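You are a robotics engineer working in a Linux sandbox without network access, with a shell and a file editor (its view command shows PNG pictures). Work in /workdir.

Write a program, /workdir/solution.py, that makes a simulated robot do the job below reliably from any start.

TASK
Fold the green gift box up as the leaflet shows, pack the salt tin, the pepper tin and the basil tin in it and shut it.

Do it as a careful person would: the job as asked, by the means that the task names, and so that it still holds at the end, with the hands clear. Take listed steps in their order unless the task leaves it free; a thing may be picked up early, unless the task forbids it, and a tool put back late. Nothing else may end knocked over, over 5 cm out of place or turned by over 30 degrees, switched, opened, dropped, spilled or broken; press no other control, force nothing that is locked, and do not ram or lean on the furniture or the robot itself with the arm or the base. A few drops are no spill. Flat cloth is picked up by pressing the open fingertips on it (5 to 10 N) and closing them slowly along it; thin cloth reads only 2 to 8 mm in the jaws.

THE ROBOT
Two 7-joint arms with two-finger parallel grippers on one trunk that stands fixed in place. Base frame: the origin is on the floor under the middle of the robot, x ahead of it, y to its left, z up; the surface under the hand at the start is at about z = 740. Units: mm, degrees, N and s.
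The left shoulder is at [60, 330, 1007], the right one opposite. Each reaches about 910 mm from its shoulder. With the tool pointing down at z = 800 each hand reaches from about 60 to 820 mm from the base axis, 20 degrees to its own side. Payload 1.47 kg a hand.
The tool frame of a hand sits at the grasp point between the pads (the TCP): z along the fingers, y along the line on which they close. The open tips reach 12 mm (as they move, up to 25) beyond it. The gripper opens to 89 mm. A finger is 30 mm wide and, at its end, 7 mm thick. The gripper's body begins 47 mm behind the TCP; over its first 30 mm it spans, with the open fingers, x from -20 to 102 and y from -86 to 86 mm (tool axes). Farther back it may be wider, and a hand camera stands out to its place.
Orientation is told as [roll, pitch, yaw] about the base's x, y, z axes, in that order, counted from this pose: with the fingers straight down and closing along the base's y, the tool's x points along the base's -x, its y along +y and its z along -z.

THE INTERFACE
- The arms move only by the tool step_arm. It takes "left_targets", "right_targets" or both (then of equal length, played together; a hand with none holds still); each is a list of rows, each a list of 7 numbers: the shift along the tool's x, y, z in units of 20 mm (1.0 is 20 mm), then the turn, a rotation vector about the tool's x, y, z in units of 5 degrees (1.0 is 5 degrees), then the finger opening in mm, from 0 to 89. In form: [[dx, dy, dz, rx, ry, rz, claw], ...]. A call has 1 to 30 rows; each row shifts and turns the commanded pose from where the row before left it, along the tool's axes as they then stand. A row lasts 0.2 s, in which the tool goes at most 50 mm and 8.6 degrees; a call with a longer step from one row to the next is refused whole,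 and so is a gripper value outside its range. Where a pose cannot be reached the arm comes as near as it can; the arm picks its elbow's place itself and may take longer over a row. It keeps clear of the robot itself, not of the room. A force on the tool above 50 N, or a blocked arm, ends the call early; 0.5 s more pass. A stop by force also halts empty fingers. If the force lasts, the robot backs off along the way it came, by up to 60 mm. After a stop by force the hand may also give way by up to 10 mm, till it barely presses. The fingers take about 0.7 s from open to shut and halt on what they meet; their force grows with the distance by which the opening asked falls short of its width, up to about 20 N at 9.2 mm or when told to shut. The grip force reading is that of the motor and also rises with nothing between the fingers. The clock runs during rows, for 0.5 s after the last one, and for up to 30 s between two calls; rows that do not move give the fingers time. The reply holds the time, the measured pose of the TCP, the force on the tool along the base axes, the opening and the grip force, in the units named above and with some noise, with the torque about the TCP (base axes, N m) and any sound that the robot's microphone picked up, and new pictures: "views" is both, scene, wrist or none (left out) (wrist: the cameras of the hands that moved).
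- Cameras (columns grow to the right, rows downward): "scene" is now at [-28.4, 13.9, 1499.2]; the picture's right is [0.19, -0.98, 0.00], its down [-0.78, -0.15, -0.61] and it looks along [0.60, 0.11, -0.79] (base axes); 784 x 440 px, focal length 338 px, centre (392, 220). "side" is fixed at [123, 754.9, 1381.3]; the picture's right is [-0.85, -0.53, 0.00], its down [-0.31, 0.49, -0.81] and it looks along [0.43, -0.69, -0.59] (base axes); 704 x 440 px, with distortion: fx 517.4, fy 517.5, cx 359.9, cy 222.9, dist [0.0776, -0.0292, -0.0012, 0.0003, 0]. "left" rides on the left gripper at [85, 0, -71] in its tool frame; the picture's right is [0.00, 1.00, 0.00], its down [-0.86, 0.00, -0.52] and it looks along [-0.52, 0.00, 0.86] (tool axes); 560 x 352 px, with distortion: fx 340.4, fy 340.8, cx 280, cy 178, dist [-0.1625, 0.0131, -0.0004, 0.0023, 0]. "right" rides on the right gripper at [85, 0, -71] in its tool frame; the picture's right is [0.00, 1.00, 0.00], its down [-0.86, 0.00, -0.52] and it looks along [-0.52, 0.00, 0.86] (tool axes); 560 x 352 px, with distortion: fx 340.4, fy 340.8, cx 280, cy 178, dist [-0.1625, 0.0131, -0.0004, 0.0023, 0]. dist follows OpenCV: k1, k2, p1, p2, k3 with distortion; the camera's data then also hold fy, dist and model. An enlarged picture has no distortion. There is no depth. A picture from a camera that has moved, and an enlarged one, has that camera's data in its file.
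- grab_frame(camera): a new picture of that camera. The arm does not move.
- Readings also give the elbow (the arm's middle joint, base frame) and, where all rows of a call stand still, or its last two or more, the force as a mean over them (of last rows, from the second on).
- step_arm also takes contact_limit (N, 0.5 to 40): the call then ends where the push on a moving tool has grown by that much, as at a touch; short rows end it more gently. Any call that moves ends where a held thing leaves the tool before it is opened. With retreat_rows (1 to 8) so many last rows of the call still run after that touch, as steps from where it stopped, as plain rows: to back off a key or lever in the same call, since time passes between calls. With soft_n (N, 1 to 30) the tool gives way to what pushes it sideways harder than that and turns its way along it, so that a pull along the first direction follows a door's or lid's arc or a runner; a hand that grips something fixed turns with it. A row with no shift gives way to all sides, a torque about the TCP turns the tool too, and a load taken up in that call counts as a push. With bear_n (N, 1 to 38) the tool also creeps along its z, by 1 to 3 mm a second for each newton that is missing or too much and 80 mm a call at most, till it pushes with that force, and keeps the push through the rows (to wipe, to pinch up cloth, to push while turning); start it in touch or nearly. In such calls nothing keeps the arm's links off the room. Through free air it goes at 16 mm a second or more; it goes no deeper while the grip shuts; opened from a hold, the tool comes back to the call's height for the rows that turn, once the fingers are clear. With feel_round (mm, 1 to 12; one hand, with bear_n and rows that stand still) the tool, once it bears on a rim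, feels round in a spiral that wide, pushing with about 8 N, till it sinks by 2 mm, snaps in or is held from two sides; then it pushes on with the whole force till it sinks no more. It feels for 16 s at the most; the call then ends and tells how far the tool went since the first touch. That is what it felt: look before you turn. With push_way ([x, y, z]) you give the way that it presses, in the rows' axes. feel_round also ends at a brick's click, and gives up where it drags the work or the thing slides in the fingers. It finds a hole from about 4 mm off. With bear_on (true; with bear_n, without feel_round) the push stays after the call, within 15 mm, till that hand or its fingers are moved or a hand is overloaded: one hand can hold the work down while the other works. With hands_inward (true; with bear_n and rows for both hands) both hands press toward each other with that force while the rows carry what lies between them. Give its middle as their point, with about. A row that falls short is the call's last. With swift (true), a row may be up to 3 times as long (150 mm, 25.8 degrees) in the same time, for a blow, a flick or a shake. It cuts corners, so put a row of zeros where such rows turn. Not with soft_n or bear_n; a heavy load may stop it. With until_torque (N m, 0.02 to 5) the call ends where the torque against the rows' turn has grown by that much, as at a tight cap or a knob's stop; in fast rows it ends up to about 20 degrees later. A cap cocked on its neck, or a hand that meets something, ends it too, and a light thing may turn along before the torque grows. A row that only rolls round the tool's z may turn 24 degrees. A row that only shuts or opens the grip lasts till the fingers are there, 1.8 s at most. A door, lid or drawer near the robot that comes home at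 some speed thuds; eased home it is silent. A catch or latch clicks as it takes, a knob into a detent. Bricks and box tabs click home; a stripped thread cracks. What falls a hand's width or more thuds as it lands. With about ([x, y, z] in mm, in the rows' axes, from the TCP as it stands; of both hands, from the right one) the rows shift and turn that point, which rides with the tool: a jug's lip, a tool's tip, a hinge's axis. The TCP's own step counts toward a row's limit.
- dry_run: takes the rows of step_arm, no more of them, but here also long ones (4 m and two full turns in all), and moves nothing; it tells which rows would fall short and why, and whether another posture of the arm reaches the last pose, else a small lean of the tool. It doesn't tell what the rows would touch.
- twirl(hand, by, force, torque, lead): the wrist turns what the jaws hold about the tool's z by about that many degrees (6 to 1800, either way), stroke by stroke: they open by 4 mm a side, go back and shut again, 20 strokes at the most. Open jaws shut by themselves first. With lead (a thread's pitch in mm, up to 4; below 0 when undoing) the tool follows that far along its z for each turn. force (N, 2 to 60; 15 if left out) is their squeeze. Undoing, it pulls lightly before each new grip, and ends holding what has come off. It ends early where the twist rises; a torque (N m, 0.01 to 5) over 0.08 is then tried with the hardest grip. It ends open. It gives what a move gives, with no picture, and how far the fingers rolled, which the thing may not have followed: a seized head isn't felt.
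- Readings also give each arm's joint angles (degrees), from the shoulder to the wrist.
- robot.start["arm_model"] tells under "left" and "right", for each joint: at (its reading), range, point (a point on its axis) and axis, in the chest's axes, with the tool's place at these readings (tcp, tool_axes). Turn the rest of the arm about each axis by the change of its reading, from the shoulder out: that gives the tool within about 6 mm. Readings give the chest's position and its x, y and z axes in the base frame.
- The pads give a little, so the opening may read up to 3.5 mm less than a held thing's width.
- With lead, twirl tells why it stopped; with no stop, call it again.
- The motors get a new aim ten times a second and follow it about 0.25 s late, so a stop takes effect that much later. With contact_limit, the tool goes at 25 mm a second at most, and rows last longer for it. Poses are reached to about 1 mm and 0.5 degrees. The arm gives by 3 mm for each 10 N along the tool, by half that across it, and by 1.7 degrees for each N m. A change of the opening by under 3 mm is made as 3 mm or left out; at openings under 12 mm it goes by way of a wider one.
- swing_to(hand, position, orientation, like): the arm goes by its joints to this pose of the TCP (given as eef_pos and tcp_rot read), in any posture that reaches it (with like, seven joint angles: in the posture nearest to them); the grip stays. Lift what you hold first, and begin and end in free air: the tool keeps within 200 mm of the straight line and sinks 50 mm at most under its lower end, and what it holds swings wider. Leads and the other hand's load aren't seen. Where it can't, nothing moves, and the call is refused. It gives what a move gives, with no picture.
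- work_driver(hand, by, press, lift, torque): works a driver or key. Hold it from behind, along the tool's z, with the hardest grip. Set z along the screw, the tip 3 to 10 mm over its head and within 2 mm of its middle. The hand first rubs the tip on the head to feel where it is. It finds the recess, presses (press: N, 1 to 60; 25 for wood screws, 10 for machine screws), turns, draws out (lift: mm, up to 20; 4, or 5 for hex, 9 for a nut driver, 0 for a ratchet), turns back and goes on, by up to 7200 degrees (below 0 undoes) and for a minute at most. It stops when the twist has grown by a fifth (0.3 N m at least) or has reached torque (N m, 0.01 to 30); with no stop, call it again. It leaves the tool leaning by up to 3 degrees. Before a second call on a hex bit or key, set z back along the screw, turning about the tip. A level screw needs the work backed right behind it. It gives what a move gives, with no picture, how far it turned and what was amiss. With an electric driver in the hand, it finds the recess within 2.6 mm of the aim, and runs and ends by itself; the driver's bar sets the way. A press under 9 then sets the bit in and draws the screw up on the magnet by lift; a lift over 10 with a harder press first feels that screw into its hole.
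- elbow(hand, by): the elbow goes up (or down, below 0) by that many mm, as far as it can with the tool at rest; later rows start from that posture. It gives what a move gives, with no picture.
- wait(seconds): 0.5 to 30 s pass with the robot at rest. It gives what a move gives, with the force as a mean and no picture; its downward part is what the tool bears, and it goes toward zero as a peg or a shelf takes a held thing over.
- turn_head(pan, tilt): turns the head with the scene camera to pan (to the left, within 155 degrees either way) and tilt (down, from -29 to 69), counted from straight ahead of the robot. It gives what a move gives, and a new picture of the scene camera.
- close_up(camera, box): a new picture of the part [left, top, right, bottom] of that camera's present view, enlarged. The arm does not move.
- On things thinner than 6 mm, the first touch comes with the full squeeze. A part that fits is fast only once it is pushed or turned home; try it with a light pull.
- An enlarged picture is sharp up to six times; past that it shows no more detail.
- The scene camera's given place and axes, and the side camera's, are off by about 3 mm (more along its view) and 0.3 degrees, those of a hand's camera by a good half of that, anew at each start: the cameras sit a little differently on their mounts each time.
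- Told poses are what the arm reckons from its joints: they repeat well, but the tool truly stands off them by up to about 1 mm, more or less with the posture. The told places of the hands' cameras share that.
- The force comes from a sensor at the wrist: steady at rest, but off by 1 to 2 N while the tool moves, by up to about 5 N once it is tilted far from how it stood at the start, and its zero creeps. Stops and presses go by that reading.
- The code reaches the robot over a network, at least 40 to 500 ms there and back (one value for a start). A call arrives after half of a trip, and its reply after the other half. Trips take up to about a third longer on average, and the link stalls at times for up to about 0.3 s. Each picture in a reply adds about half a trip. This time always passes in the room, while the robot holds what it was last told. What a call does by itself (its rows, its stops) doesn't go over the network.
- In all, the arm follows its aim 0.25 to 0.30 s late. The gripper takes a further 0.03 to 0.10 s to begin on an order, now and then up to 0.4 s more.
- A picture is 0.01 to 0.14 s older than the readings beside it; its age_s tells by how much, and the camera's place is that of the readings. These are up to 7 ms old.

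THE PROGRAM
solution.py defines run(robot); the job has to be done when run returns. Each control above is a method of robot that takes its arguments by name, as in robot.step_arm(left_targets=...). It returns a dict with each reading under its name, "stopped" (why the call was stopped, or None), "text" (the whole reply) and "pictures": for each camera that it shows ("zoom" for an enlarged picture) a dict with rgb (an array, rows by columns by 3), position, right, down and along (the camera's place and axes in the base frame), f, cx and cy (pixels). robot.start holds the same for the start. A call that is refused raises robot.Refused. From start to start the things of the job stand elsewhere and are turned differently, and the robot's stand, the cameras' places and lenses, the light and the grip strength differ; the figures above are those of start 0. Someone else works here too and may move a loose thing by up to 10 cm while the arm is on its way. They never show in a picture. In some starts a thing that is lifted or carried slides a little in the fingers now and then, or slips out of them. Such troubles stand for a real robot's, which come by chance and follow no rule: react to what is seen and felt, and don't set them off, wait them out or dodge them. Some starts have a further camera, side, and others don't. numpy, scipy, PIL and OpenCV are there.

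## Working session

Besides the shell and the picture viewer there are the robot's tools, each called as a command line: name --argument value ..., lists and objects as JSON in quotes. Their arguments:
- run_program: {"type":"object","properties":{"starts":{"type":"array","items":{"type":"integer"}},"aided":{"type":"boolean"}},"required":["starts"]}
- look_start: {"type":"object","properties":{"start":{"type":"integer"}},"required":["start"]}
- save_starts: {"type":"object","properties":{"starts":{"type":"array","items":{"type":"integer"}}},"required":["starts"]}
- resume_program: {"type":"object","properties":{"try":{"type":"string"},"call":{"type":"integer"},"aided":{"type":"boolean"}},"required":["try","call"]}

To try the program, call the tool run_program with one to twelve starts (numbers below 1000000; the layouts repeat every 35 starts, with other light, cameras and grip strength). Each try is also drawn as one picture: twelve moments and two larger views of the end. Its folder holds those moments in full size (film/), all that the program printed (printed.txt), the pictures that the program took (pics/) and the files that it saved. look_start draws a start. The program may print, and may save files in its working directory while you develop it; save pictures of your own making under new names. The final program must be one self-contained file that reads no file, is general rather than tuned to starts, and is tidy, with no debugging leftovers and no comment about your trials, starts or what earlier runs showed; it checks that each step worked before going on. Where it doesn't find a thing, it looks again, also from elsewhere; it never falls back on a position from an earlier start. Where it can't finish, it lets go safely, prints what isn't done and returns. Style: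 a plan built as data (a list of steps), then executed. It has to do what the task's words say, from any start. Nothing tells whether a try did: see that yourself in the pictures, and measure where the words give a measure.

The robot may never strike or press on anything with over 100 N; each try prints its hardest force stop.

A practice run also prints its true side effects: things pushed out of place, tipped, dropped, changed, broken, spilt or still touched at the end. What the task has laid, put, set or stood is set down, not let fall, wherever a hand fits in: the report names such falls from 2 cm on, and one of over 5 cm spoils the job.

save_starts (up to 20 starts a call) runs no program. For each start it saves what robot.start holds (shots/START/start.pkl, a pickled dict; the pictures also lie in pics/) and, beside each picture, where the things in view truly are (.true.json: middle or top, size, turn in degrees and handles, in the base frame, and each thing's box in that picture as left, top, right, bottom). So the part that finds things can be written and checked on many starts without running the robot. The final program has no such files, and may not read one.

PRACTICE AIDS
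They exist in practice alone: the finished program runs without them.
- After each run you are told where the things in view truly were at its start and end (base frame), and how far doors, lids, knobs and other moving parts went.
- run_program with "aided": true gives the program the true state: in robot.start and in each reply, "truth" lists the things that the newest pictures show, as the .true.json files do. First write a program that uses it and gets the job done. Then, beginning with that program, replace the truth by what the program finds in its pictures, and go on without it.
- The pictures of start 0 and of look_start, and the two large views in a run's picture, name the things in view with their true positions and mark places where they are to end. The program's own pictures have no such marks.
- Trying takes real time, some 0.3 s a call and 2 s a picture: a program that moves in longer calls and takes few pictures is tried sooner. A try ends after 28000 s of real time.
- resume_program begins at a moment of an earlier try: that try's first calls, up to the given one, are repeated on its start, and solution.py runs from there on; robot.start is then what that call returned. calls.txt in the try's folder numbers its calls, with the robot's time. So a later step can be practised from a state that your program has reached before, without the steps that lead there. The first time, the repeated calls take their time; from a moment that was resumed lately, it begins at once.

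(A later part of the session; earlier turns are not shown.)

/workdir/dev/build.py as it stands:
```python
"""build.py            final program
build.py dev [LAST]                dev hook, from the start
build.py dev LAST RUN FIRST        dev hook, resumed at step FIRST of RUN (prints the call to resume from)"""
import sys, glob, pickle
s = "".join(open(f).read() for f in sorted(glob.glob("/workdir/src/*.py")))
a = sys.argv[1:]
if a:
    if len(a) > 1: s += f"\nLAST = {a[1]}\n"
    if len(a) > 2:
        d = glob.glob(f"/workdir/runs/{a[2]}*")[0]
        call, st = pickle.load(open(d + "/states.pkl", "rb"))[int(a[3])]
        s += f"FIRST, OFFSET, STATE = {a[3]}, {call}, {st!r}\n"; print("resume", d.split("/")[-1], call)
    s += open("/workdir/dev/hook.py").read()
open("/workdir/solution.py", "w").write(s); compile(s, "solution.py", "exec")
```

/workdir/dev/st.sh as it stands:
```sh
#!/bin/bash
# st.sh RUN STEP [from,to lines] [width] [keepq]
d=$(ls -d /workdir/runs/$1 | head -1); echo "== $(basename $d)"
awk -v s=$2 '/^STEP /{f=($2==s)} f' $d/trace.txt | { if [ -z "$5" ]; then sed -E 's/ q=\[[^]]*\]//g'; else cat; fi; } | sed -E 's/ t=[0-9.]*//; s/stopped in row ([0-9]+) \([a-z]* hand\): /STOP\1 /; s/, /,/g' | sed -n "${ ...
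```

run_program --starts '[62,42,43,45,60,47]' --aided true

```text
start 62: the program ran to its end; ended at 318 s after 148 calls; force stops 0; side effects: none; picture: runs/104_start62/film.png
truly, at the start (base frame, mm): green gift box middle [604.0, -188.0, 741.0], turned 32.0 degrees; salt tin middle [525.0, 215.0, 749.0], turned -90.0 degrees; green gift box inside top [602.0, -185.0, 743.0], turned 32.0 degrees; pepper tin middle [542.0, -386.0, 749.0], turned 169.0 degrees; basil tin middle [758.0, -377.0, 749.0], turned 113.0 degrees; green gift box tuck flap middle [470.0, 22.0, 741.0], turned to -0.0 degrees (shut 90.0, open 0.0); green gift box lid middle [513.0, -45.0, 741.0], turned to -0.0 degrees (shut 90.0, open 0.0); green gift box left lid wing middle [428.0, -99.0, 741.0], turned to 0.0 degrees (shut 90.0, open 0.0); green gift box right lid wing middle [597.0, 9.0, 741.0], turned to 0.0 degrees (shut 90.0, open 0.0); green gift box back wall middle [558.0, -116.0, 741.0], turned to -0.0 degrees (shut 90.0, open 0.0); green gift box left back ear middle [467.0, -176.0, 741.0], turned to 0.0 degrees (shut 90.0, open 0.0); green gift box right back ear middle [650.0, -59.0, 741.0], turned to 0.0 degrees (shut 90.0, open 0.0); green gift box left inner wall middle [444.0, -290.0, 741.0], turned to -0.0 degrees (shut 90.0, open 0.0); green gift box left wall top middle [473.0, -271.0, 741.0], turned to -0.0 degrees (shut 90.0, open 0.0); green gift box left outer wall middle [503.0, -253.0, 741.0], turned to -0.0 degrees (shut 90.0, open 0.0); green gift box right outer wall middle [705.0, -124.0, 741.0], turned to -0.0 degrees (shut 90.0, open 0.0)
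truly, at the end (base frame, mm): green gift box middle [521.0, -52.0, 742.0], turned -87.0 degrees; salt tin middle [522.0, 236.0, 749.0], turned 180.0 degrees; green gift box inside top [525.0, -51.0, 743.0], turned -87.0 degrees; pepper tin middle [566.0, -422.0, 749.0], turned 180.0 degrees; basil tin middle [758.0, -377.0, 749.0], turned 113.0 degrees; green gift box right front ear middle [467.0, -163.0, 771.0], turned to -11.9 degrees (shut 90.0, open 0.0); green gift box right inner wall middle [533.0, -240.0, 742.0], turned to -0.0 degrees (shut 90.0, open 0.0); green gift box right wall top middle [531.0, -206.0, 742.0], turned to 0.0 degrees (shut 90.0, open 0.0); green gift box right outer wall middle [529.0, -171.0, 742.0], turned to 0.0 degrees (shut 90.0, open 0.0); green gift box left inner wall middle [510.0, 137.0, 742.0], turned to -0.1 degrees (shut 90.0, open 0.0); green gift box left wall top middle [512.0, 103.0, 742.0], turned to -0.1 degrees (shut 90.0, open 0.0); green gift box right back ear middle [612.0, -155.0, 742.0], turned to 0.1 degrees (shut 90.0, open 0.0); green gift box front wall middle [465.0, -55.0, 773.0], turned to 86.3 degrees (shut 90.0, open 0.0); green gift box left front ear middle [454.0, 53.0, 771.0], turned to -11.9 degrees (shut 90.0, open 0.0); green gift box left outer wall middle [514.0, 68.0, 742.0], turned to 0.1 degrees (shut 90.0, open 0.0); green gift box left back ear middle [599.0, 62.0, 742.0], turned to 0.6 degrees (shut 90.0, open 0.0)
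truly, parts that move: green gift box tuck flap turns from 90 (shut) to 0 (open) degrees: -0 at the start, -0 to -0 on the way, -0 at the end; green gift box lid turns from 90 (shut) to 0 (open) degrees: -0 at the start, -0 to -0 on the way, -0 at the end; green gift box left lid wing turns from 90 (shut) to 0 (open) degrees: 0 at the start, 0 to 0 on the way, 0 at the end; green gift box right lid wing turns from 90 (shut) to 0 (open) degrees: 0 at the start, 0 to 0 on the way, 0 at the end; green gift box back wall turns from 90 (shut) to 0 (open) degrees: -0 at the start, -0 to -0 on the way, 0 at the end; green gift box left back ear turns from 90 (shut) to 0 (open) degrees: 0 at the start, -0.1 to 0.6 on the way, 0.6 at the end; green gift box right back ear turns from 90 (shut) to 0 (open) degrees: 0 at the start, 0 to 0.1 on the way, 0.1 at the end; green gift box left inner wall turns from 90 (shut) to 0 (open) degrees: -0 at the start, -0.1 to -0 on the way, -0.1 at the end
ok 148

start 42: the program ran to its end; ended at 195 s after 101 calls; force stops 0; side effects: none; picture: runs/104_start42/film.png
truly, at the start (base frame, mm): green gift box middle [506.0, -75.0, 741.0], turned -106.0 degrees; salt tin middle [451.0, 314.0, 749.0], turned 22.0 degrees; green gift box inside top [509.0, -76.0, 743.0], turned -106.0 degrees; pepper tin middle [569.0, -309.0, 749.0], turned -62.0 degrees; basil tin middle [741.0, -289.0, 749.0], turned -97.0 degrees; green gift box right wall top middle [462.0, -224.0, 741.0], turned to 0.0 degrees (shut 90.0, open 0.0); green gift box right front ear middle [394.0, -156.0, 741.0], turned to -0.0 degrees (shut 90.0, open 0.0); green gift box right inner wall middle [453.0, -257.0, 741.0], turned to 0.0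 degrees (shut 90.0, open 0.0); green gift box right outer wall middle [472.0, -190.0, 741.0], turned to -0.0 degrees (shut 90.0, open 0.0); green gift box right back ear middle [556.0, -203.0, 741.0], turned to 0.0 degrees (shut 90.0, open 0.0); green gift box left front ear middle [455.0, 53.0, 741.0], turned to -0.0 degrees (shut 90.0, open 0.0); green gift box front wall middle [424.0, -51.0, 741.0], turned to 0.0 degrees (shut 90.0, open 0.0); green gift box left outer wall middle [539.0, 40.0, 741.0], turned to -0.0 degrees (shut 90.0, open 0.0); green gift box back wall middle [588.0, -99.0, 741.0], turned to -0.0 degrees (shut 90.0, open 0.0); green gift box left wall top middle [549.0, 74.0, 741.0], turned to 0.0 degrees (shut 90.0, open 0.0); green gift box left inner wall middle [558.0, 107.0, 741.0], turned to 0.0 degrees (shut 90.0, open 0.0)
truly, at the end (base frame, mm): green gift box middle [473.0, -4.0, 742.0], turned -91.0 degrees; salt tin middle [451.0, 314.0, 749.0], turned 22.0 degrees; green gift box inside top [477.0, -4.0, 743.0], turned -91.0 degrees; pepper tin middle [574.0, -339.0, 749.0], turned 0.0 degrees; basil tin middle [741.0, -289.0, 749.0], turned -97.0 degrees; green gift box right inner wall middle [468.0, -193.0, 742.0], turned to 0.0 degrees (shut 90.0, open 0.0); green gift box left inner wall middle [477.0, 185.0, 742.0], turned to -0.0 degrees (shut 90.0, open 0.0); green gift box right wall top middle [469.0, -159.0, 742.0], turned to -0.0 degrees (shut 90.0, open 0.0); green gift box left wall top middle [477.0, 151.0, 742.0], turned to 0.0 degrees (shut 90.0, open 0.0); green gift box right front ear middle [409.0, -111.0, 771.0], turned to -12.9 degrees (shut 90.0, open 0.0); green gift box left front ear middle [414.0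, 105.0, 771.0], turned to -12.9 degrees (shut 90.0, open 0.0); green gift box right outer wall middle [470.0, -124.0, 742.0], turned to 0.0 degrees (shut 90.0, open 0.0); green gift box left outer wall middle [476.0, 116.0, 742.0], turned to 0.0 degrees (shut 90.0, open 0.0); green gift box right back ear middle [554.0, -115.0, 742.0], turned to 0.8 degrees (shut 90.0, open 0.0); green gift box left back ear middle [559.0, 102.0, 742.0], turned to 0.0 degrees (shut 90.0, open 0.0); green gift box right lid wing middle [640.0, -109.0, 742.0], turned to 0.0 degrees (shut 90.0, open 0.0)
truly, parts that move: green gift box right wall top turns from 90 (shut) to 0 (open) degrees: 0 at the start, 0 to 0 on the way, -0 at the end; green gift box right front ear turns from 90 (shut) to 0 (open) degrees: -0 at the start, -27.9 to -0 on the way, -12.9 at the end; green gift box right inner wall turns from 90 (shut) to 0 (open) degrees: 0 at the start, 0 to 0 on the way, 0 at the end; green gift box right outer wall turns from 90 (shut) to 0 (open) degrees: -0 at the start, -0 to -0 on the way, 0 at the end; green gift box right back ear turns from 90 (shut) to 0 (open) degrees: 0 at the start, 0 to 0.8 on the way, 0.8 at the end; green gift box left front ear turns from 90 (shut) to 0 (open) degrees: -0 at the start, -27.9 to 1.4 on the way, -12.9 at the end; green gift box front wall turns from 90 (shut) to 0 (open) degrees: 0 at the start, 0 to 147 on the way, 86.8 at the end; green gift box left outer wall turns from 90 (shut) to 0 (open) degrees: -0 at the start, -0 to -0 on the way, 0 at the end
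ok 101

start 43: the program ran to its end; ended at 218 s after 103 calls; force stops 0; side effects: none; picture: runs/104_start43/film.png
truly, at the start (base frame, mm): green gift box middle [535.0, -75.0, 741.0], turned -46.0 degrees; salt tin middle [524.0, 284.0, 749.0], turned 92.0 degrees; green gift box inside top [538.0, -73.0, 743.0], turned -46.0 degrees; pepper tin middle [538.0, -284.0, 749.0], turned 19.0 degrees; basil tin middle [726.0, -303.0, 749.0], turned 56.0 degrees; green gift box front wall middle [473.0, -134.0, 741.0], turned to 0.0 degrees (shut 90.0, open 0.0); green gift box right front ear middle [549.0, -212.0, 741.0], turned to -0.0 degrees (shut 90.0, open 0.0); green gift box left inner wall middle [404.0, 62.0, 741.0], turned to 0.0 degrees (shut 90.0, open 0.0); green gift box left front ear middle [399.0, -55.0, 741.0], turned to -0.0 degrees (shut 90.0, open 0.0); green gift box left wall top middle [428.0, 37.0, 741.0], turned to 0.0 degrees (shut 90.0, open 0.0); green gift box left outer wall middle [452.0, 12.0, 741.0], turned to -0.0 degrees (shut 90.0, open 0.0); green gift box left back ear middle [521.0, 61.0, 741.0], turned to 0.0 degrees (shut 90.0, open 0.0); green gift box right outer wall middle [618.0, -162.0, 741.0], turned to -0.0 degrees (shut 90.0, open 0.0); green gift box right wall top middle [642.0, -187.0, 741.0], turned to 0.0 degrees (shut 90.0, open 0.0); green gift box right inner wall middle [665.0, -212.0, 741.0], turned to 0.0 degrees (shut 90.0, open 0.0); green gift box left lid wing middle [589.0, 114.0, 741.0], turned to 0.0 degrees (shut 90.0, open 0.0)
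truly, at the end (base frame, mm): green gift box middle [425.0, -3.0, 741.0], turned -87.0 degrees; salt tin middle [524.0, 284.0, 749.0], turned 92.0 degrees; green gift box inside top [429.0, -3.0, 743.0], turned -87.0 degrees; pepper tin middle [514.0, -297.0, 749.0], turned 0.0 degrees; basil tin middle [726.0, -303.0, 749.0], turned 56.0 degrees; green gift box right inner wall middle [436.0, -192.0, 742.0], turned to 0.0 degrees (shut 90.0, open 0.0); green gift box left inner wall middle [414.0, 186.0, 742.0], turned to -0.0 degrees (shut 90.0, open 0.0); green gift box right wall top middle [434.0, -158.0, 742.0], turned to -0.0 degrees (shut 90.0, open 0.0); green gift box left wall top middle [416.0, 152.0, 742.0], turned to 0.0 degrees (shut 90.0, open 0.0); green gift box right front ear middle [368.0, -114.0, 771.0], turned to -20.1 degrees (shut 90.0, open 0.0); green gift box right outer wall middle [432.0, -123.0, 742.0], turned to 0.0 degrees (shut 90.0, open 0.0); green gift box left front ear middle [356.0, 101.0, 771.0], turned to -20.1 degrees (shut 90.0, open 0.0); green gift box left outer wall middle [418.0, 117.0, 742.0], turned to 0.0 degrees (shut 90.0, open 0.0); green gift box left back ear middle [503.0, 110.0, 742.0], turned to 0.7 degrees (shut 90.0, open 0.0); green gift box right back ear middle [515.0, -107.0, 742.0], turned to 0.0 degrees (shut 90.0, open 0.0); green gift box left lid wing middle [589.0, 107.0, 742.0], turned to 0.0 degrees (shut 90.0, open 0.0)
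truly, parts that move: green gift box front wall turns from 90 (shut) to 0 (open) degrees: 0 at the start, 0 to 150 on the way, 88.6 at the end; green gift box right front ear turns from 90 (shut) to 0 (open) degrees: -0 at the start, -40.6 to 1.3 on the way, -20.1 at the end; green gift box left inner wall turns from 90 (shut) to 0 (open) degrees: 0 at the start, 0 to 0 on the way, -0 at the end; green gift box left front ear turns from 90 (shut) to 0 (open) degrees: -0 at the start, -40.6 to -0 on the way, -20.1 at the end; green gift box left wall top turns from 90 (shut) to 0 (open) degrees: 0 at the start, 0 to 0 on the way, 0 at the end; green gift box left outer wall turns from 90 (shut) to 0 (open) degrees: -0 at the start, -0 to -0 on the way, 0 at the end; green gift box left back ear turns from 90 (shut) to 0 (open) degrees: 0 at the start, 0 to 0.7 on the way, 0.7 at the end; green gift box right outer wall turns from 90 (shut) to 0 (open) degrees: -0 at the start, -0 to -0 on the way, 0 at the end
ok 103

start 45: the program ran to its end; ended at 324 s after 131 calls; force stops 0; side effects: none; picture: runs/104_start45/film.png
truly, at the start (base frame, mm): green gift box middle [628.0, 2.0, 741.0], turned 54.0 degrees; salt tin middle [501.0, 272.0, 749.0], turned -4.0 degrees; green gift box inside top [625.0, 4.0, 743.0], turned 54.0 degrees; pepper tin middle [535.0, -314.0, 749.0], turned 77.0 degrees; basil tin middle [739.0, -298.0, 749.0], turned 158.0 degrees; green gift box right lid wing middle [551.0, 183.0, 741.0], turned to 0.0 degrees (shut 90.0, open 0.0); green gift box tuck flap middle [427.0, 149.0, 741.0], turned to -0.0 degrees (shut 90.0, open 0.0); green gift box lid middle [491.0, 102.0, 741.0], turned to -0.0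 degrees (shut 90.0, open 0.0); green gift box right back ear middle [625.0, 139.0, 741.0], turned to 0.0 degrees (shut 90.0, open 0.0); green gift box back wall middle [559.0, 52.0, 741.0], turned to -0.0 degrees (shut 90.0, open 0.0); green gift box left lid wing middle [432.0, 21.0, 741.0], turned to 0.0 degrees (shut 90.0, open 0.0); green gift box left inner wall middle [516.0, -151.0, 741.0], turned to 0.0 degrees (shut 90.0, open 0.0); green gift box left wall top middle [536.0, -123.0, 741.0], turned to 0.0 degrees (shut 90.0, open 0.0); green gift box right outer wall middle [699.0, 98.0, 741.0], turned to -0.0 degrees (shut 90.0, open 0.0); green gift box left back ear middle [496.0, -36.0, 741.0], turned to 0.0 degrees (shut 90.0, open 0.0); green gift box right wall top middle [720.0, 127.0, 741.0], turned to 0.0 degrees (shut 90.0, open 0.0)
truly, at the end (base frame, mm): green gift box middle [475.0, -28.0, 742.0], turned -86.0 degrees; salt tin middle [501.0, 272.0, 749.0], turned -4.0 degrees; green gift box inside top [479.0, -28.0, 743.0], turned -86.0 degrees; pepper tin middle [538.0, -326.0, 749.0], turned 180.0 degrees; basil tin middle [739.0, -298.0, 749.0], turned 158.0 degrees; green gift box right inner wall middle [488.0, -217.0, 742.0], turned to -0.0 degrees (shut 90.0, open 0.0); green gift box right front ear middle [422.0, -140.0, 771.0], turned to -12.8 degrees (shut 90.0, open 0.0); green gift box right wall top middle [486.0, -182.0, 742.0], turned to 0.0 degrees (shut 90.0, open 0.0); green gift box left inner wall middle [462.0, 161.0, 742.0], turned to -0.0 degrees (shut 90.0, open 0.0); green gift box right outer wall middle [483.0, -148.0, 742.0], turned to 0.0 degrees (shut 90.0, open 0.0); green gift box left wall top middle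 [465.0, 127.0, 742.0], turned to 0.0 degrees (shut 90.0, open 0.0); green gift box left front ear middle [407.0, 76.0, 771.0], turned to -12.8 degrees (shut 90.0, open 0.0); green gift box right back ear middle [567.0, -131.0, 742.0], turned to 0.0 degrees (shut 90.0, open 0.0); green gift box left outer wall middle [467.0, 92.0, 742.0], turned to 0.0 degrees (shut 90.0, open 0.0); green gift box left back ear middle [552.0, 86.0, 742.0], turned to 0.2 degrees (shut 90.0, open 0.0); green gift box front wall middle [420.0, -32.0, 773.0], turned to 86.6 degrees (shut 90.0, open 0.0)
truly, parts that move: green gift box right lid wing turns from 90 (shut) to 0 (open) degrees: 0 at the start, 0 to 0 on the way, 0 at the end; green gift box tuck flap turns from 90 (shut) to 0 (open) degrees: -0 at the start, -0 to -0 on the way, -0 at the end; green gift box lid turns from 90 (shut) to 0 (open) degrees: -0 at the start, -0 to -0 on the way, 0 at the end; green gift box right back ear turns from 90 (shut) to 0 (open) degrees: 0 at the start, 0 to 0 on the way, 0 at the end; green gift box back wall turns from 90 (shut) to 0 (open) degrees: -0 at the start, -0 to -0 on the way, 0 at the end; green gift box left lid wing turns from 90 (shut) to 0 (open) degrees: 0 at the start, 0 to 0 on the way, 0 at the end; green gift box left inner wall turns from 90 (shut) to 0 (open) degrees: 0 at the start, 0 to 0 on the way, -0 at the end; green gift box left wall top turns from 90 (shut) to 0 (open) degrees: 0 at the start, 0 to 0 on the way, 0 at the end
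ok 131

start 60: the program ran to its end; ended at 299 s after 139 calls; force stops 0; side effects: none; picture: runs/104_start60/film.png
truly, at the start (base frame, mm): green gift box middle [557.0, 23.0, 741.0], turned 65.0 degrees; salt tin middle [455.0, 337.0, 749.0], turned 89.0 degrees; green gift box inside top [553.0, 24.0, 743.0], turned 65.0 degrees; pepper tin middle [556.0, -241.0, 749.0], turned 144.0 degrees; basil tin middle [660.0, -246.0, 749.0], turned -29.0 degrees; green gift box left inner wall middle [477.0, -149.0, 741.0], turned to 0.0 degrees (shut 90.0, open 0.0); green gift box left wall top middle [491.0, -118.0, 741.0], turned to 0.0 degrees (shut 90.0, open 0.0); green gift box right lid wing middle [445.0, 185.0, 741.0], turned to 0.0 degrees (shut 90.0, open 0.0); green gift box left outer wall middle [506.0, -86.0, 741.0], turned to -0.0 degrees (shut 90.0, open 0.0); green gift box left back ear middle [435.0, -40.0, 741.0], turned to 0.0 degrees (shut 90.0, open 0.0); green gift box lid middle [403.0, 94.0, 741.0], turned to -0.0 degrees (shut 90.0, open 0.0); green gift box right back ear middle [526.0, 157.0, 741.0], turned to 0.0 degrees (shut 90.0, open 0.0); green gift box tuck flap middle [330.0, 128.0, 741.0], turned to -0.0 degrees (shut 90.0, open 0.0); green gift box back wall middle [479.0, 59.0, 741.0], turned to -0.0 degrees (shut 90.0, open 0.0); green gift box left front ear middle [587.0, -112.0, 741.0], turned to -0.0 degrees (shut 90.0, open 0.0); green gift box left lid wing middle [361.0, 3.0, 741.0], turned to 0.0 degrees (shut 90.0, open 0.0)
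truly, at the end (base frame, mm): green gift box middle [474.0, 47.0, 742.0], turned -87.0 degrees; salt tin middle [455.0, 337.0, 749.0], turned 89.0 degrees; green gift box inside top [478.0, 47.0, 743.0], turned -87.0 degrees; pepper tin middle [563.0, -255.0, 749.0], turned 180.0 degrees; basil tin middle [660.0, -246.0, 749.0], turned -29.0 degrees; green gift box left inner wall middle [463.0, 235.0, 742.0], turned to -0.0 degrees (shut 90.0, open 0.0); green gift box left wall top middle [465.0, 201.0, 742.0], turned to 0.0 degrees (shut 90.0, open 0.0); green gift box left front ear middle [407.0, 151.0, 771.0], turned to -13.0 degrees (shut 90.0, open 0.0); green gift box left outer wall middle [467.0, 166.0, 742.0], turned to 0.0 degrees (shut 90.0, open 0.0); green gift box right inner wall middle [486.0, -142.0, 742.0], turned to -0.0 degrees (shut 90.0, open 0.0); green gift box left back ear middle [552.0, 160.0, 742.0], turned to 0.4 degrees (shut 90.0, open 0.0); green gift box right wall top middle [484.0, -108.0, 742.0], turned to 0.0 degrees (shut 90.0, open 0.0); green gift box right front ear middle [420.0, -65.0, 771.0], turned to -13.0 degrees (shut 90.0, open 0.0); green gift box front wall middle [419.0, 43.0, 773.0], turned to 86.7 degrees (shut 90.0, open 0.0); green gift box right outer wall middle [482.0, -73.0, 742.0], turned to 0.0 degrees (shut 90.0, open 0.0); green gift box left lid wing middle [638.0, 157.0, 742.0], turned to 0.0 degrees (shut 90.0, open 0.0)
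truly, parts that move: green gift box left inner wall turns from 90 (shut) to 0 (open) degrees: 0 at the start, 0 to 0 on the way, -0 at the end; green gift box left wall top turns from 90 (shut) to 0 (open) degrees: 0 at the start, 0 to 0 on the way, 0 at the end; green gift box right lid wing turns from 90 (shut) to 0 (open) degrees: 0 at the start, 0 to 0.1 on the way, 0.1 at the end; green gift box left outer wall turns from 90 (shut) to 0 (open) degrees: -0 at the start, -0 to -0 on the way, 0 at the end; green gift box left back ear turns from 90 (shut) to 0 (open) degrees: 0 at the start, 0 to 0.6 on the way, 0.4 at the end; green gift box lid turns from 90 (shut) to 0 (open) degrees: -0 at the start, -0 to -0 on the way, 0 at the end; green gift box right back ear turns from 90 (shut) to 0 (open) degrees: 0 at the start, 0 to 0 on the way, 0 at the end; green gift box tuck flap turns from 90 (shut) to 0 (open) degrees: -0 at the start, -0 to -0 on the way, 0 at the end
Trouble in 'move tins out of the way': the right hand met something on its way
ok 139

start 47: the program ran to its end; ended at 248 s after 106 calls; force stops 0; side effects: none; picture: runs/104_start47/film.png
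truly, at the start (base frame, mm): green gift box middle [561.0, 48.0, 741.0], turned -37.0 degrees; salt tin middle [457.0, 231.0, 749.0], turned -25.0 degrees; green gift box inside top [563.0, 52.0, 743.0], turned -37.0 degrees; pepper tin middle [722.0, -286.0, 749.0], turned 45.0 degrees; basil tin middle [455.0, -413.0, 749.0], turned -82.0 degrees; green gift box left outer wall middle [465.0, 120.0, 741.0], turned to -0.0 degrees (shut 90.0, open 0.0); green gift box left wall top middle [437.0, 141.0, 741.0], turned to 0.0 degrees (shut 90.0, open 0.0); green gift box left inner wall middle [409.0, 161.0, 741.0], turned to 0.0 degrees (shut 90.0, open 0.0); green gift box left front ear middle [424.0, 46.0, 741.0], turned to -0.0 degrees (shut 90.0, open 0.0); green gift box left back ear middle [524.0, 181.0, 741.0], turned to 0.0 degrees (shut 90.0, open 0.0); green gift box front wall middle [510.0, -20.0, 741.0], turned to 0.0 degrees (shut 90.0, open 0.0); green gift box back wall middle [612.0, 117.0, 741.0], turned to -0.0 degrees (shut 90.0, open 0.0); green gift box left lid wing middle [582.0, 244.0, 741.0], turned to 0.0 degrees (shut 90.0, open 0.0); green gift box lid middle [662.0, 185.0, 741.0], turned to -0.0 degrees (shut 90.0, open 0.0); green gift box right front ear middle [598.0, -84.0, 741.0], turned to -0.0 degrees (shut 90.0, open 0.0); green gift box right outer wall middle [657.0, -23.0, 741.0], turned to -0.0 degrees (shut 90.0, open 0.0)
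truly, at the end (base frame, mm): green gift box middle [429.0, -28.0, 742.0], turned -86.0 degrees; salt tin middle [462.0, 302.0, 749.0], turned 0.0 degrees; green gift box inside top [433.0, -28.0, 743.0], turned -86.0 degrees; pepper tin middle [722.0, -286.0, 749.0], turned 45.0 degrees; basil tin middle [455.0, -413.0, 749.0], turned -82.0 degrees; green gift box right inner wall middle [441.0, -216.0, 742.0], turned to 0.0 degrees (shut 90.0, open 0.0); green gift box right wall top middle [439.0, -182.0, 742.0], turned to -0.0 degrees (shut 90.0, open 0.0); green gift box right front ear middle [374.0, -140.0, 771.0], turned to -14.8 degrees (shut 90.0, open 0.0); green gift box left inner wall middle [416.0, 161.0, 742.0], turned to 0.0 degrees (shut 90.0, open 0.0); green gift box right outer wall middle [437.0, -148.0, 742.0], turned to 0.0 degrees (shut 90.0, open 0.0); green gift box left wall top middle [418.0, 127.0, 742.0], turned to 0.0 degrees (shut 90.0, open 0.0); green gift box right back ear middle [520.0, -131.0, 742.0], turned to 0.0 degrees (shut 90.0, open 0.0); green gift box left front ear middle [360.0, 76.0, 771.0], turned to -14.8 degrees (shut 90.0, open 0.0); green gift box left outer wall middle [420.0, 92.0, 742.0], turned to 0.0 degrees (shut 90.0, open 0.0); green gift box left back ear middle [505.0, 86.0, 742.0], turned to 0.1 degrees (shut 90.0, open 0.0); green gift box right lid wing middle [605.0, -116.0, 742.0], turned to 0.0 degrees (shut 90.0, open 0.0)
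truly, parts that move: green gift box left outer wall turns from 90 (shut) to 0 (open) degrees: -0 at the start, -0 to -0 on the way, 0 at the end; green gift box left wall top turns from 90 (shut) to 0 (open) degrees: 0 at the start, 0 to 0 on the way, 0 at the end; green gift box left inner wall turns from 90 (shut) to 0 (open) degrees: 0 at the start, 0 to 0 on the way, 0 at the end; green gift box left front ear turns from 90 (shut) to 0 (open) degrees: -0 at the start, -31.4 to -0 on the way, -14.8 at the end; green gift box left back ear turns from 90 (shut) to 0 (open) degrees: 0 at the start, 0 to 0.1 on the way, 0.1 at the end; green gift box front wall turns from 90 (shut) to 0 (open) degrees: 0 at the start, 0 to 147.9 on the way, 87.4 at the end; green gift box back wall turns from 90 (shut) to 0 (open) degrees: -0 at the start, -0 to -0 on the way, -0 at the end; green gift box left lid wing turns from 90 (shut) to 0 (open) degrees: 0 at the start, 0 to 0 on the way, 0 at the end
ok 106
```

```bash
cd /workdir; dev/st.sh 104_start60 1 1,50 150 | grep -v "rest\|close_up"
```

```text
== 104_start60
STEP 1 move tins out of the way (call 12) table=[386.0,492.0,-296.0]
  [13] sight_tin/approach R p=[555,-237,940] F=[0,0,0] g=60.1  |  @557,23,155
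  [14] sight_tin/approach R p=[555,-237,867] F=[0,0,0] g=60.1  |  @557,23,155
  [15] hand_view/wait L p=[440,340,1020] F=[0,0,0] g=88.9 R p=[555,-238,867] F=[0,0,0] g=60.1  |  @557,23,155
  [16] grab_frame
TIN pepper [555.2,-237.9,143.0] err=[-0.8,3.1,-1.0] F 0
  [17] take/approach R p=[555,-238,797] F=[0,0,0] g=60.1  |  @557,23,155
  [18] take/slide_on R p=[556,-237,779] F=[0,-1,2] g=60.1 STOP2 the force on the tool changed |  @557,23,155
  [19] let_go R p=[555,-238,864] F=[0,0,0] g=60.1  |  @557,23,155
LOOK [23] [554.8,26.8,155.2] err=[-2.2,3.9,0.2]  0.2s
TIN salt [451.8,341.7,89.0] err=[-3.2,4.7,0.0] F 0
TIN pepper [568.2,-197.2,144.0] err=[-0.8,2.8,1.0] F 0
TIN basil [658.7,-243.2,151.0] err=[-1.3,2.8,0.0] F 0
  [28] sight_tin/approach R p=[568,-197,941] F=[0,0,0] g=60.1  |  @557,23,155
  [29] sight_tin/approach R p=[568,-197,867] F=[0,0,0] g=60.1  |  @557,23,155
  [30] hand_view/wait L p=[440,340,1020] F=[0,0,0] g=88.9 R p=[568,-197,867] F=[0,0,0] g=60.1  |  @557,23,155
  [31] grab_frame
TIN pepper [568.6,-197.4,143.0] err=[-0.4,2.6,0.0] F 0
  [32] take/approach R p=[569,-197,797] F=[0,0,0] g=60.1  |  @557,23,155
  [33] take/slide_on R p=[568,-197,767] F=[0,0,0] g=60.1  |  @557,23,155
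  [34] slide_on/grip R p=[569,-197,767] F=[0,0,1] g=40.0  |  @557,23,155
  [35] slide_on/wait L p=[440,340,1020] F=[0,0,0] g=88.9 R p=[569,-197,767] F=[0,0,0] g=40.0  |  @557,23,155
  [36] park_tin/lift_tin R p=[568,-198,802] F=[0,0,0] g=40.0  |  @557,23,155
  [37] make_room/park_tin R p=[559,-255,802] F=[0,0,0] g=40.0  |  @557,23,155
  [38] park_tin/set_down R p=[559,-256,787] F=[0,0,0] g=40.0  |  @557,23,155
  [39] set_down/touch_down R p=[560,-255,767] F=[0,0,1] g=40.0 STOP8 the force on the tool changed |  @557,23,155
  [40] set_down/grip R p=[560,-256,767] F=[0,0,0] g=60.1  |  @557,23,155
  [41] park_tin/set_down R p=[559,-256,792] F=[0,0,0] g=60.1  |  @557,23,155
  [42] park_tin/lift R p=[559,-256,860] F=[0,0,0] g=60.1  |  @557,23,155
LOOK [46] [555.0,26.8,155.1] err=[-2.0,3.9,0.1]  0.2s
TIN salt [451.8,341.7,89.0] err=[-3.2,4.7,0.0] F 0
TIN pepper [561.1,-251.8,0.0] err=[-1.9,3.2,0.0] F 0
TIN basil [658.6,-243.1,151.0] err=[-1.4,2.9,0.0] F 0
```

```bash
cd /workdir && python3 dev/build.py && python3 -m py_compile solution.py && wc -l solution.py && head -60 solution.py && grep -n -i -E "truth|trial|start [0-9]|debug|hook|open\(|imwrite|pickle|run [0-9]" solution.py
```

```text
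1746 solution.py
"""Folds the green gift box as its leaflet shows, packs the three tins in it and shuts it.

Units are mm, degrees and N. The box frame has its origin under the middle of the box's
floor: u runs to the right, v toward the lid and z up. Creased card springs back to about
0.6 of the angle it was bent to, so every flap is bent well past its place.
"""
import contextlib
import itertools
import re
from collections import namedtuple

import cv2
import numpy as np
from scipy.spatial.transform import Rotation

TABLE_Z = 740.0
CARD = 2.6
LEFT, RIGHT = "left", "right"
HANDS = (LEFT, RIGHT)
SIGN = {LEFT: -1, RIGHT: 1}
OTHER = {LEFT: RIGHT, RIGHT: LEFT}
X, Y, Z = np.eye(3)
TOOL_DOWN = np.diag([-1.0, 1.0, -1.0])


class Trouble(Exception):
    """A move or a look did not go as planned."""


# ---------------------------------------------------------------- geometry

def vec(*values):
    return np.array(values, float)


def sin(angle):
    return np.sin(np.radians(angle))


def cos(angle):
    return np.cos(np.radians(angle))


def tan(angle):
    return np.tan(np.radians(angle))


def norm(vector):
    return float(np.linalg.norm(vector))


def apart(place, other):
    return norm(place.origin - other.origin)


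def wrap(angle, period=360):
    return (angle + period / 2) % period - period / 2


def span(start, end, step):
```

run_program --starts '[32,33,34,162,167,171,165,182,185,180,188,166]'

```text
start 32: the program ran to its end; ended at 1116 s after 577 calls; force stops 0; side effects: none; picture: runs/105_start32/film.png
truly, at the start (base frame, mm): green gift box middle [416.0, 74.0, 741.0], turned -91.0 degrees; salt tin middle [577.0, 365.0, 749.0], turned -54.0 degrees; green gift box inside top [420.0, 74.0, 743.0], turned -91.0 degrees; pepper tin middle [649.0, -192.0, 749.0], turned 122.0 degrees; basil tin middle [542.0, -205.0, 749.0], turned 7.0 degrees; green gift box left inner wall middle [419.0, 263.0, 741.0], turned to 0.0 degrees (shut 90.0, open 0.0); green gift box left wall top middle [418.0, 229.0, 741.0], turned to 0.0 degrees (shut 90.0, open 0.0); green gift box left outer wall middle [418.0, 194.0, 741.0], turned to -0.0 degrees (shut 90.0, open 0.0); green gift box left front ear middle [334.0, 184.0, 741.0], turned to -0.0 degrees (shut 90.0, open 0.0); green gift box left back ear middle [502.0, 182.0, 741.0], turned to 0.0 degrees (shut 90.0, open 0.0); green gift box right inner wall middle [414.0, -115.0, 741.0], turned to 0.0 degrees (shut 90.0, open 0.0); green gift box right wall top middle [414.0, -81.0, 741.0], turned to 0.0 degrees (shut 90.0, open 0.0); green gift box right outer wall middle [415.0, -46.0, 741.0], turned to -0.0 degrees (shut 90.0, open 0.0); green gift box right front ear middle [331.0, -34.0, 741.0], turned to -0.0 degrees (shut 90.0, open 0.0); green gift box front wall middle [331.0, 75.0, 741.0], turned to -0.0 degrees (shut 90.0, open 0.0); green gift box back wall middle [502.0, 73.0, 741.0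], turned to -0.0 degrees (shut 90.0, open 0.0)
truly, at the end (base frame, mm): green gift box middle [468.0, 22.0, 741.0], turned -91.0 degrees; salt tin middle [475.0, 65.0, 752.0], turned 177.0 degrees; pepper tin middle [472.0, -20.0, 752.0], turned 179.0 degrees; green gift box left wall top middle [469.0, 107.0, 805.0], turned to 88.3 degrees (shut 90.0, open 0.0); green gift box left outer wall middle [470.0, 110.0, 773.0], turned to 89.6 degrees (shut 90.0, open 0.0); green gift box left front ear middle [439.0, 108.0, 772.0], turned to 89.5 degrees (shut 90.0, open 0.0); green gift box left lid wing middle [471.0, 99.0, 779.0], turned to 90.1 degrees (shut 90.0, open 0.0); green gift box left inner wall middle [469.0, 103.0, 774.0], turned to 91.1 degrees (shut 90.0, open 0.0); green gift box left back ear middle [499.0, 106.0, 771.0], turned to 89.5 degrees (shut 90.0, open 0.0); green gift box right wall top middle [466.0, -63.0, 805.0], turned to 89.1 degrees (shut 90.0, open 0.0); green gift box right outer wall middle [466.0, -67.0, 773.0], turned to 89.6 degrees (shut 90.0, open 0.0); green gift box right front ear middle [436.0, -63.0, 772.0], turned to 89.5 degrees (shut 90.0, open 0.0); green gift box right lid wing middle [468.0, -55.0, 779.0], turned to 90.1 degrees (shut 90.0, open 0.0); green gift box right inner wall middle [466.0, -60.0, 774.0], turned to 90.2 degrees (shut 90.0, open 0.0); green gift box right back ear middle [496.0, -64.0, 771.0], turned to 89.5 degrees (shut 90.0, open 0.0); green gift box lid middle [468.0, 22.0, 802.0], turned to 91.5 degrees (shut 90.0, open 0.0)
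truly, parts that move: green gift box left inner wall turns from 90 (shut) to 0 (open) degrees: 0 at the start, 0 to 121.6 on the way, 91.1 at the end; green gift box left wall top turns from 90 (shut) to 0 (open) degrees: 0 at the start, 0 to 91 on the way, 88.3 at the end; green gift box left outer wall turns from 90 (shut) to 0 (open) degrees: -0 at the start, -0 to 90.4 on the way, 89.6 at the end; green gift box left front ear turns from 90 (shut) to 0 (open) degrees: -0 at the start, -36.9 to 146.1 on the way, 89.5 at the end; green gift box left back ear turns from 90 (shut) to 0 (open) degrees: 0 at the start, -1.4 to 147.9 on the way, 89.5 at the end; green gift box right inner wall turns from 90 (shut) to 0 (open) degrees: 0 at the start, 0 to 118.8 on the way, 90.2 at the end; green gift box right wall top turns from 90 (shut) to 0 (open) degrees: 0 at the start, 0 to 90.5 on the way, 89.1 at the end; green gift box right outer wall turns from 90 (shut) to 0 (open) degrees: -0 at the start, -0 to 90.5 on the way, 89.6 at the end
The box is folded, packed and shut.

start 33: the program ran to its end; ended at 1128 s after 571 calls; force stops 0; side effects: none; picture: runs/105_start33/film.png
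truly, at the start (base frame, mm): green gift box middle [472.0, -122.0, 741.0], turned -113.0 degrees; salt tin middle [347.0, 133.0, 749.0], turned 105.0 degrees; green gift box inside top [475.0, -124.0, 743.0], turned -113.0 degrees; pepper tin middle [428.0, -415.0, 749.0], turned 9.0 degrees; basil tin middle [603.0, -412.0, 749.0], turned 40.0 degrees; green gift box left front ear middle [436.0, 10.0, 741.0], turned to -0.0 degrees (shut 90.0, open 0.0); green gift box left outer wall middle [518.0, -12.0, 741.0], turned to -0.0 degrees (shut 90.0, open 0.0); green gift box left wall top middle [532.0, 20.0, 741.0], turned to 0.0 degrees (shut 90.0, open 0.0); green gift box left inner wall middle [545.0, 52.0, 741.0], turned to 0.0 degrees (shut 90.0, open 0.0); green gift box front wall middle [393.0, -89.0, 741.0], turned to 0.0 degrees (shut 90.0, open 0.0); green gift box left back ear middle [591.0, -55.0, 741.0], turned to 0.0 degrees (shut 90.0, open 0.0); green gift box back wall middle [551.0, -156.0, 741.0], turned to -0.0 degrees (shut 90.0, open 0.0); green gift box right front ear middle [352.0, -190.0, 741.0], turned to -0.0 degrees (shut 90.0, open 0.0); green gift box left lid wing middle [667.0, -96.0, 741.0], turned to 0.0 degrees (shut 90.0, open 0.0); green gift box right outer wall middle [425.0, -233.0, 741.0], turned to -0.0 degrees (shut 90.0, open 0.0); green gift box right inner wall middle [398.0, -297.0, 741.0], turned to 0.0 degrees (shut 90.0, open 0.0)
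truly, at the end (base frame, mm): green gift box middle [473.0, -54.0, 741.0], turned -95.0 degrees; salt tin middle [483.0, -14.0, 752.0], turned -6.0 degrees; green gift box inside top [477.0, -54.0, 743.0], turned -95.0 degrees; pepper tin middle [476.0, -99.0, 752.0], turned -4.0 degrees; basil tin middle [479.0, -56.0, 752.0], turned 175.0 degrees; green gift box right wall top middle [466.0, -139.0, 805.0], turned to 89.7 degrees (shut 90.0, open 0.0); green gift box right outer wall middle [466.0, -142.0, 773.0], turned to 89.6 degrees (shut 90.0, open 0.0); green gift box right lid wing middle [468.0, -131.0, 779.0], turned to 89.9 degrees (shut 90.0, open 0.0); green gift box right front ear middle [436.0, -136.0, 772.0], turned to 89.5 degrees (shut 90.0, open 0.0); green gift box right inner wall middle [467.0, -135.0, 774.0], turned to 89.6 degrees (shut 90.0, open 0.0); green gift box right back ear middle [496.0, -141.0, 771.0], turned to 89.5 degrees (shut 90.0, open 0.0); green gift box lid middle [473.0, -54.0, 802.0], turned to 91.1 degrees (shut 90.0, open 0.0); green gift box left wall top middle [480.0, 31.0, 804.0], turned to 92.9 degrees (shut 90.0, open 0.0); green gift box tuck flap middle [422.0, -50.0, 772.0], turned to 88.5 degrees (shut 90.0, open 0.0); green gift box front wall middle [419.0, -50.0, 773.0], turned to 89.2 degrees (shut 90.0, open 0.0); green gift box back wall middle [526.0, -58.0, 773.0], turned to 91.1 degrees (shut 90.0, open 0.0)
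truly, parts that move: green gift box left front ear turns from 90 (shut) to 0 (open) degrees: -0 at the start, -45.9 to 146.1 on the way, 89.5 at the end; green gift box left outer wall turns from 90 (shut) to 0 (open) degrees: -0 at the start, -0 to 90.4 on the way, 89.6 at the end; green gift box left wall top turns from 90 (shut) to 0 (open) degrees: 0 at the start, 0 to 94 on the way, 92.9 at the end; green gift box left inner wall turns from 90 (shut) to 0 (open) degrees: 0 at the start, 0 to 110.7 on the way, 86.5 at the end; green gift box front wall turns from 90 (shut) to 0 (open) degrees: 0 at the start, 0 to 151.4 on the way, 89.2 at the end; green gift box left back ear turns from 90 (shut) to 0 (open) degrees: 0 at the start, -1.3 to 150.1 on the way, 89.5 at the end; green gift box back wall turns from 90 (shut) to 0 (open) degrees: -0 at the start, -0.1 to 135.3 on the way, 91.1 at the end; green gift box right front ear turns from 90 (shut) to 0 (open) degrees: -0 at the start, -45.9 to 145.2 on the way, 89.5 at the end
The box is folded, packed and shut.

start 34: the program ran to its end; ended at 1392 s after 617 calls; force stops 0; side effects: none; picture: runs/105_start34/film.png
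truly, at the start (base frame, mm): green gift box middle [472.0, 4.0, 741.0], turned -77.0 degrees; salt tin middle [462.0, 311.0, 749.0], turned 35.0 degrees; green gift box inside top [476.0, 5.0, 743.0], turned -77.0 degrees; pepper tin middle [420.0, -221.0, 749.0], turned -107.0 degrees; basil tin middle [652.0, -320.0, 749.0], turned -146.0 degrees; green gift box left outer wall middle [445.0, 121.0, 741.0], turned to -0.0 degrees (shut 90.0, open 0.0); green gift box left wall top middle [437.0, 155.0, 741.0], turned to 0.0 degrees (shut 90.0, open 0.0); green gift box left inner wall middle [429.0, 188.0, 741.0], turned to 0.0 degrees (shut 90.0, open 0.0); green gift box left back ear middle [529.0, 129.0, 741.0], turned to 0.0 degrees (shut 90.0, open 0.0); green gift box left front ear middle [365.0, 91.0, 741.0], turned to -0.0 degrees (shut 90.0, open 0.0); green gift box back wall middle [556.0, 24.0, 741.0], turned to -0.0 degrees (shut 90.0, open 0.0); green gift box front wall middle [389.0, -16.0, 741.0], turned to 0.0 degrees (shut 90.0, open 0.0); green gift box left lid wing middle [614.0, 141.0, 741.0], turned to 0.0 degrees (shut 90.0, open 0.0); green gift box lid middle [637.0, 43.0, 741.0], turned to -0.0 degrees (shut 90.0, open 0.0); green gift box right front ear middle [416.0, -121.0, 741.0], turned to -0.0 degrees (shut 90.0, open 0.0); green gift box right inner wall middle [516.0, -180.0, 741.0], turned to 0.0 degrees (shut 90.0, open 0.0)
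truly, at the end (base frame, mm): green gift box middle [478.0, 1.0, 741.0], turned -91.0 degrees; salt tin middle [486.0, 42.0, 752.0], turned -1.0 degrees; green gift box inside top [482.0, 0.0, 743.0], turned -91.0 degrees; pepper tin middle [486.0, -45.0, 752.0], turned -1.0 degrees; basil tin middle [484.0, -1.0, 752.0], turned -1.0 degrees; green gift box left wall top middle [480.0, 86.0, 804.0], turned to 93.0 degrees (shut 90.0, open 0.0); green gift box right wall top middle [476.0, -85.0, 805.0], turned to 89.6 degrees (shut 90.0, open 0.0); green gift box left outer wall middle [480.0, 89.0, 773.0], turned to 89.6 degrees (shut 90.0, open 0.0); green gift box right outer wall middle [476.0, -88.0, 773.0], turned to 89.6 degrees (shut 90.0, open 0.0); green gift box left front ear middle [450.0, 86.0, 772.0], turned to 89.5 degrees (shut 90.0, open 0.0); green gift box right front ear middle [446.0, -84.0, 772.0], turned to 89.5 degrees (shut 90.0, open 0.0); green gift box left lid wing middle [481.0, 77.0, 779.0], turned to 90.2 degrees (shut 90.0, open 0.0); green gift box right lid wing middle [478.0, -77.0, 779.0], turned to 89.1 degrees (shut 90.0, open 0.0); green gift box left inner wall middle [480.0, 82.0, 773.0], turned to 86.4 degrees (shut 90.0, open 0.0); green gift box right inner wall middle [476.0, -81.0, 774.0], turned to 89.8 degrees (shut 90.0, open 0.0); green gift box right back ear middle [506.0, -85.0, 771.0], turned to 89.5 degrees (shut 90.0, open 0.0)
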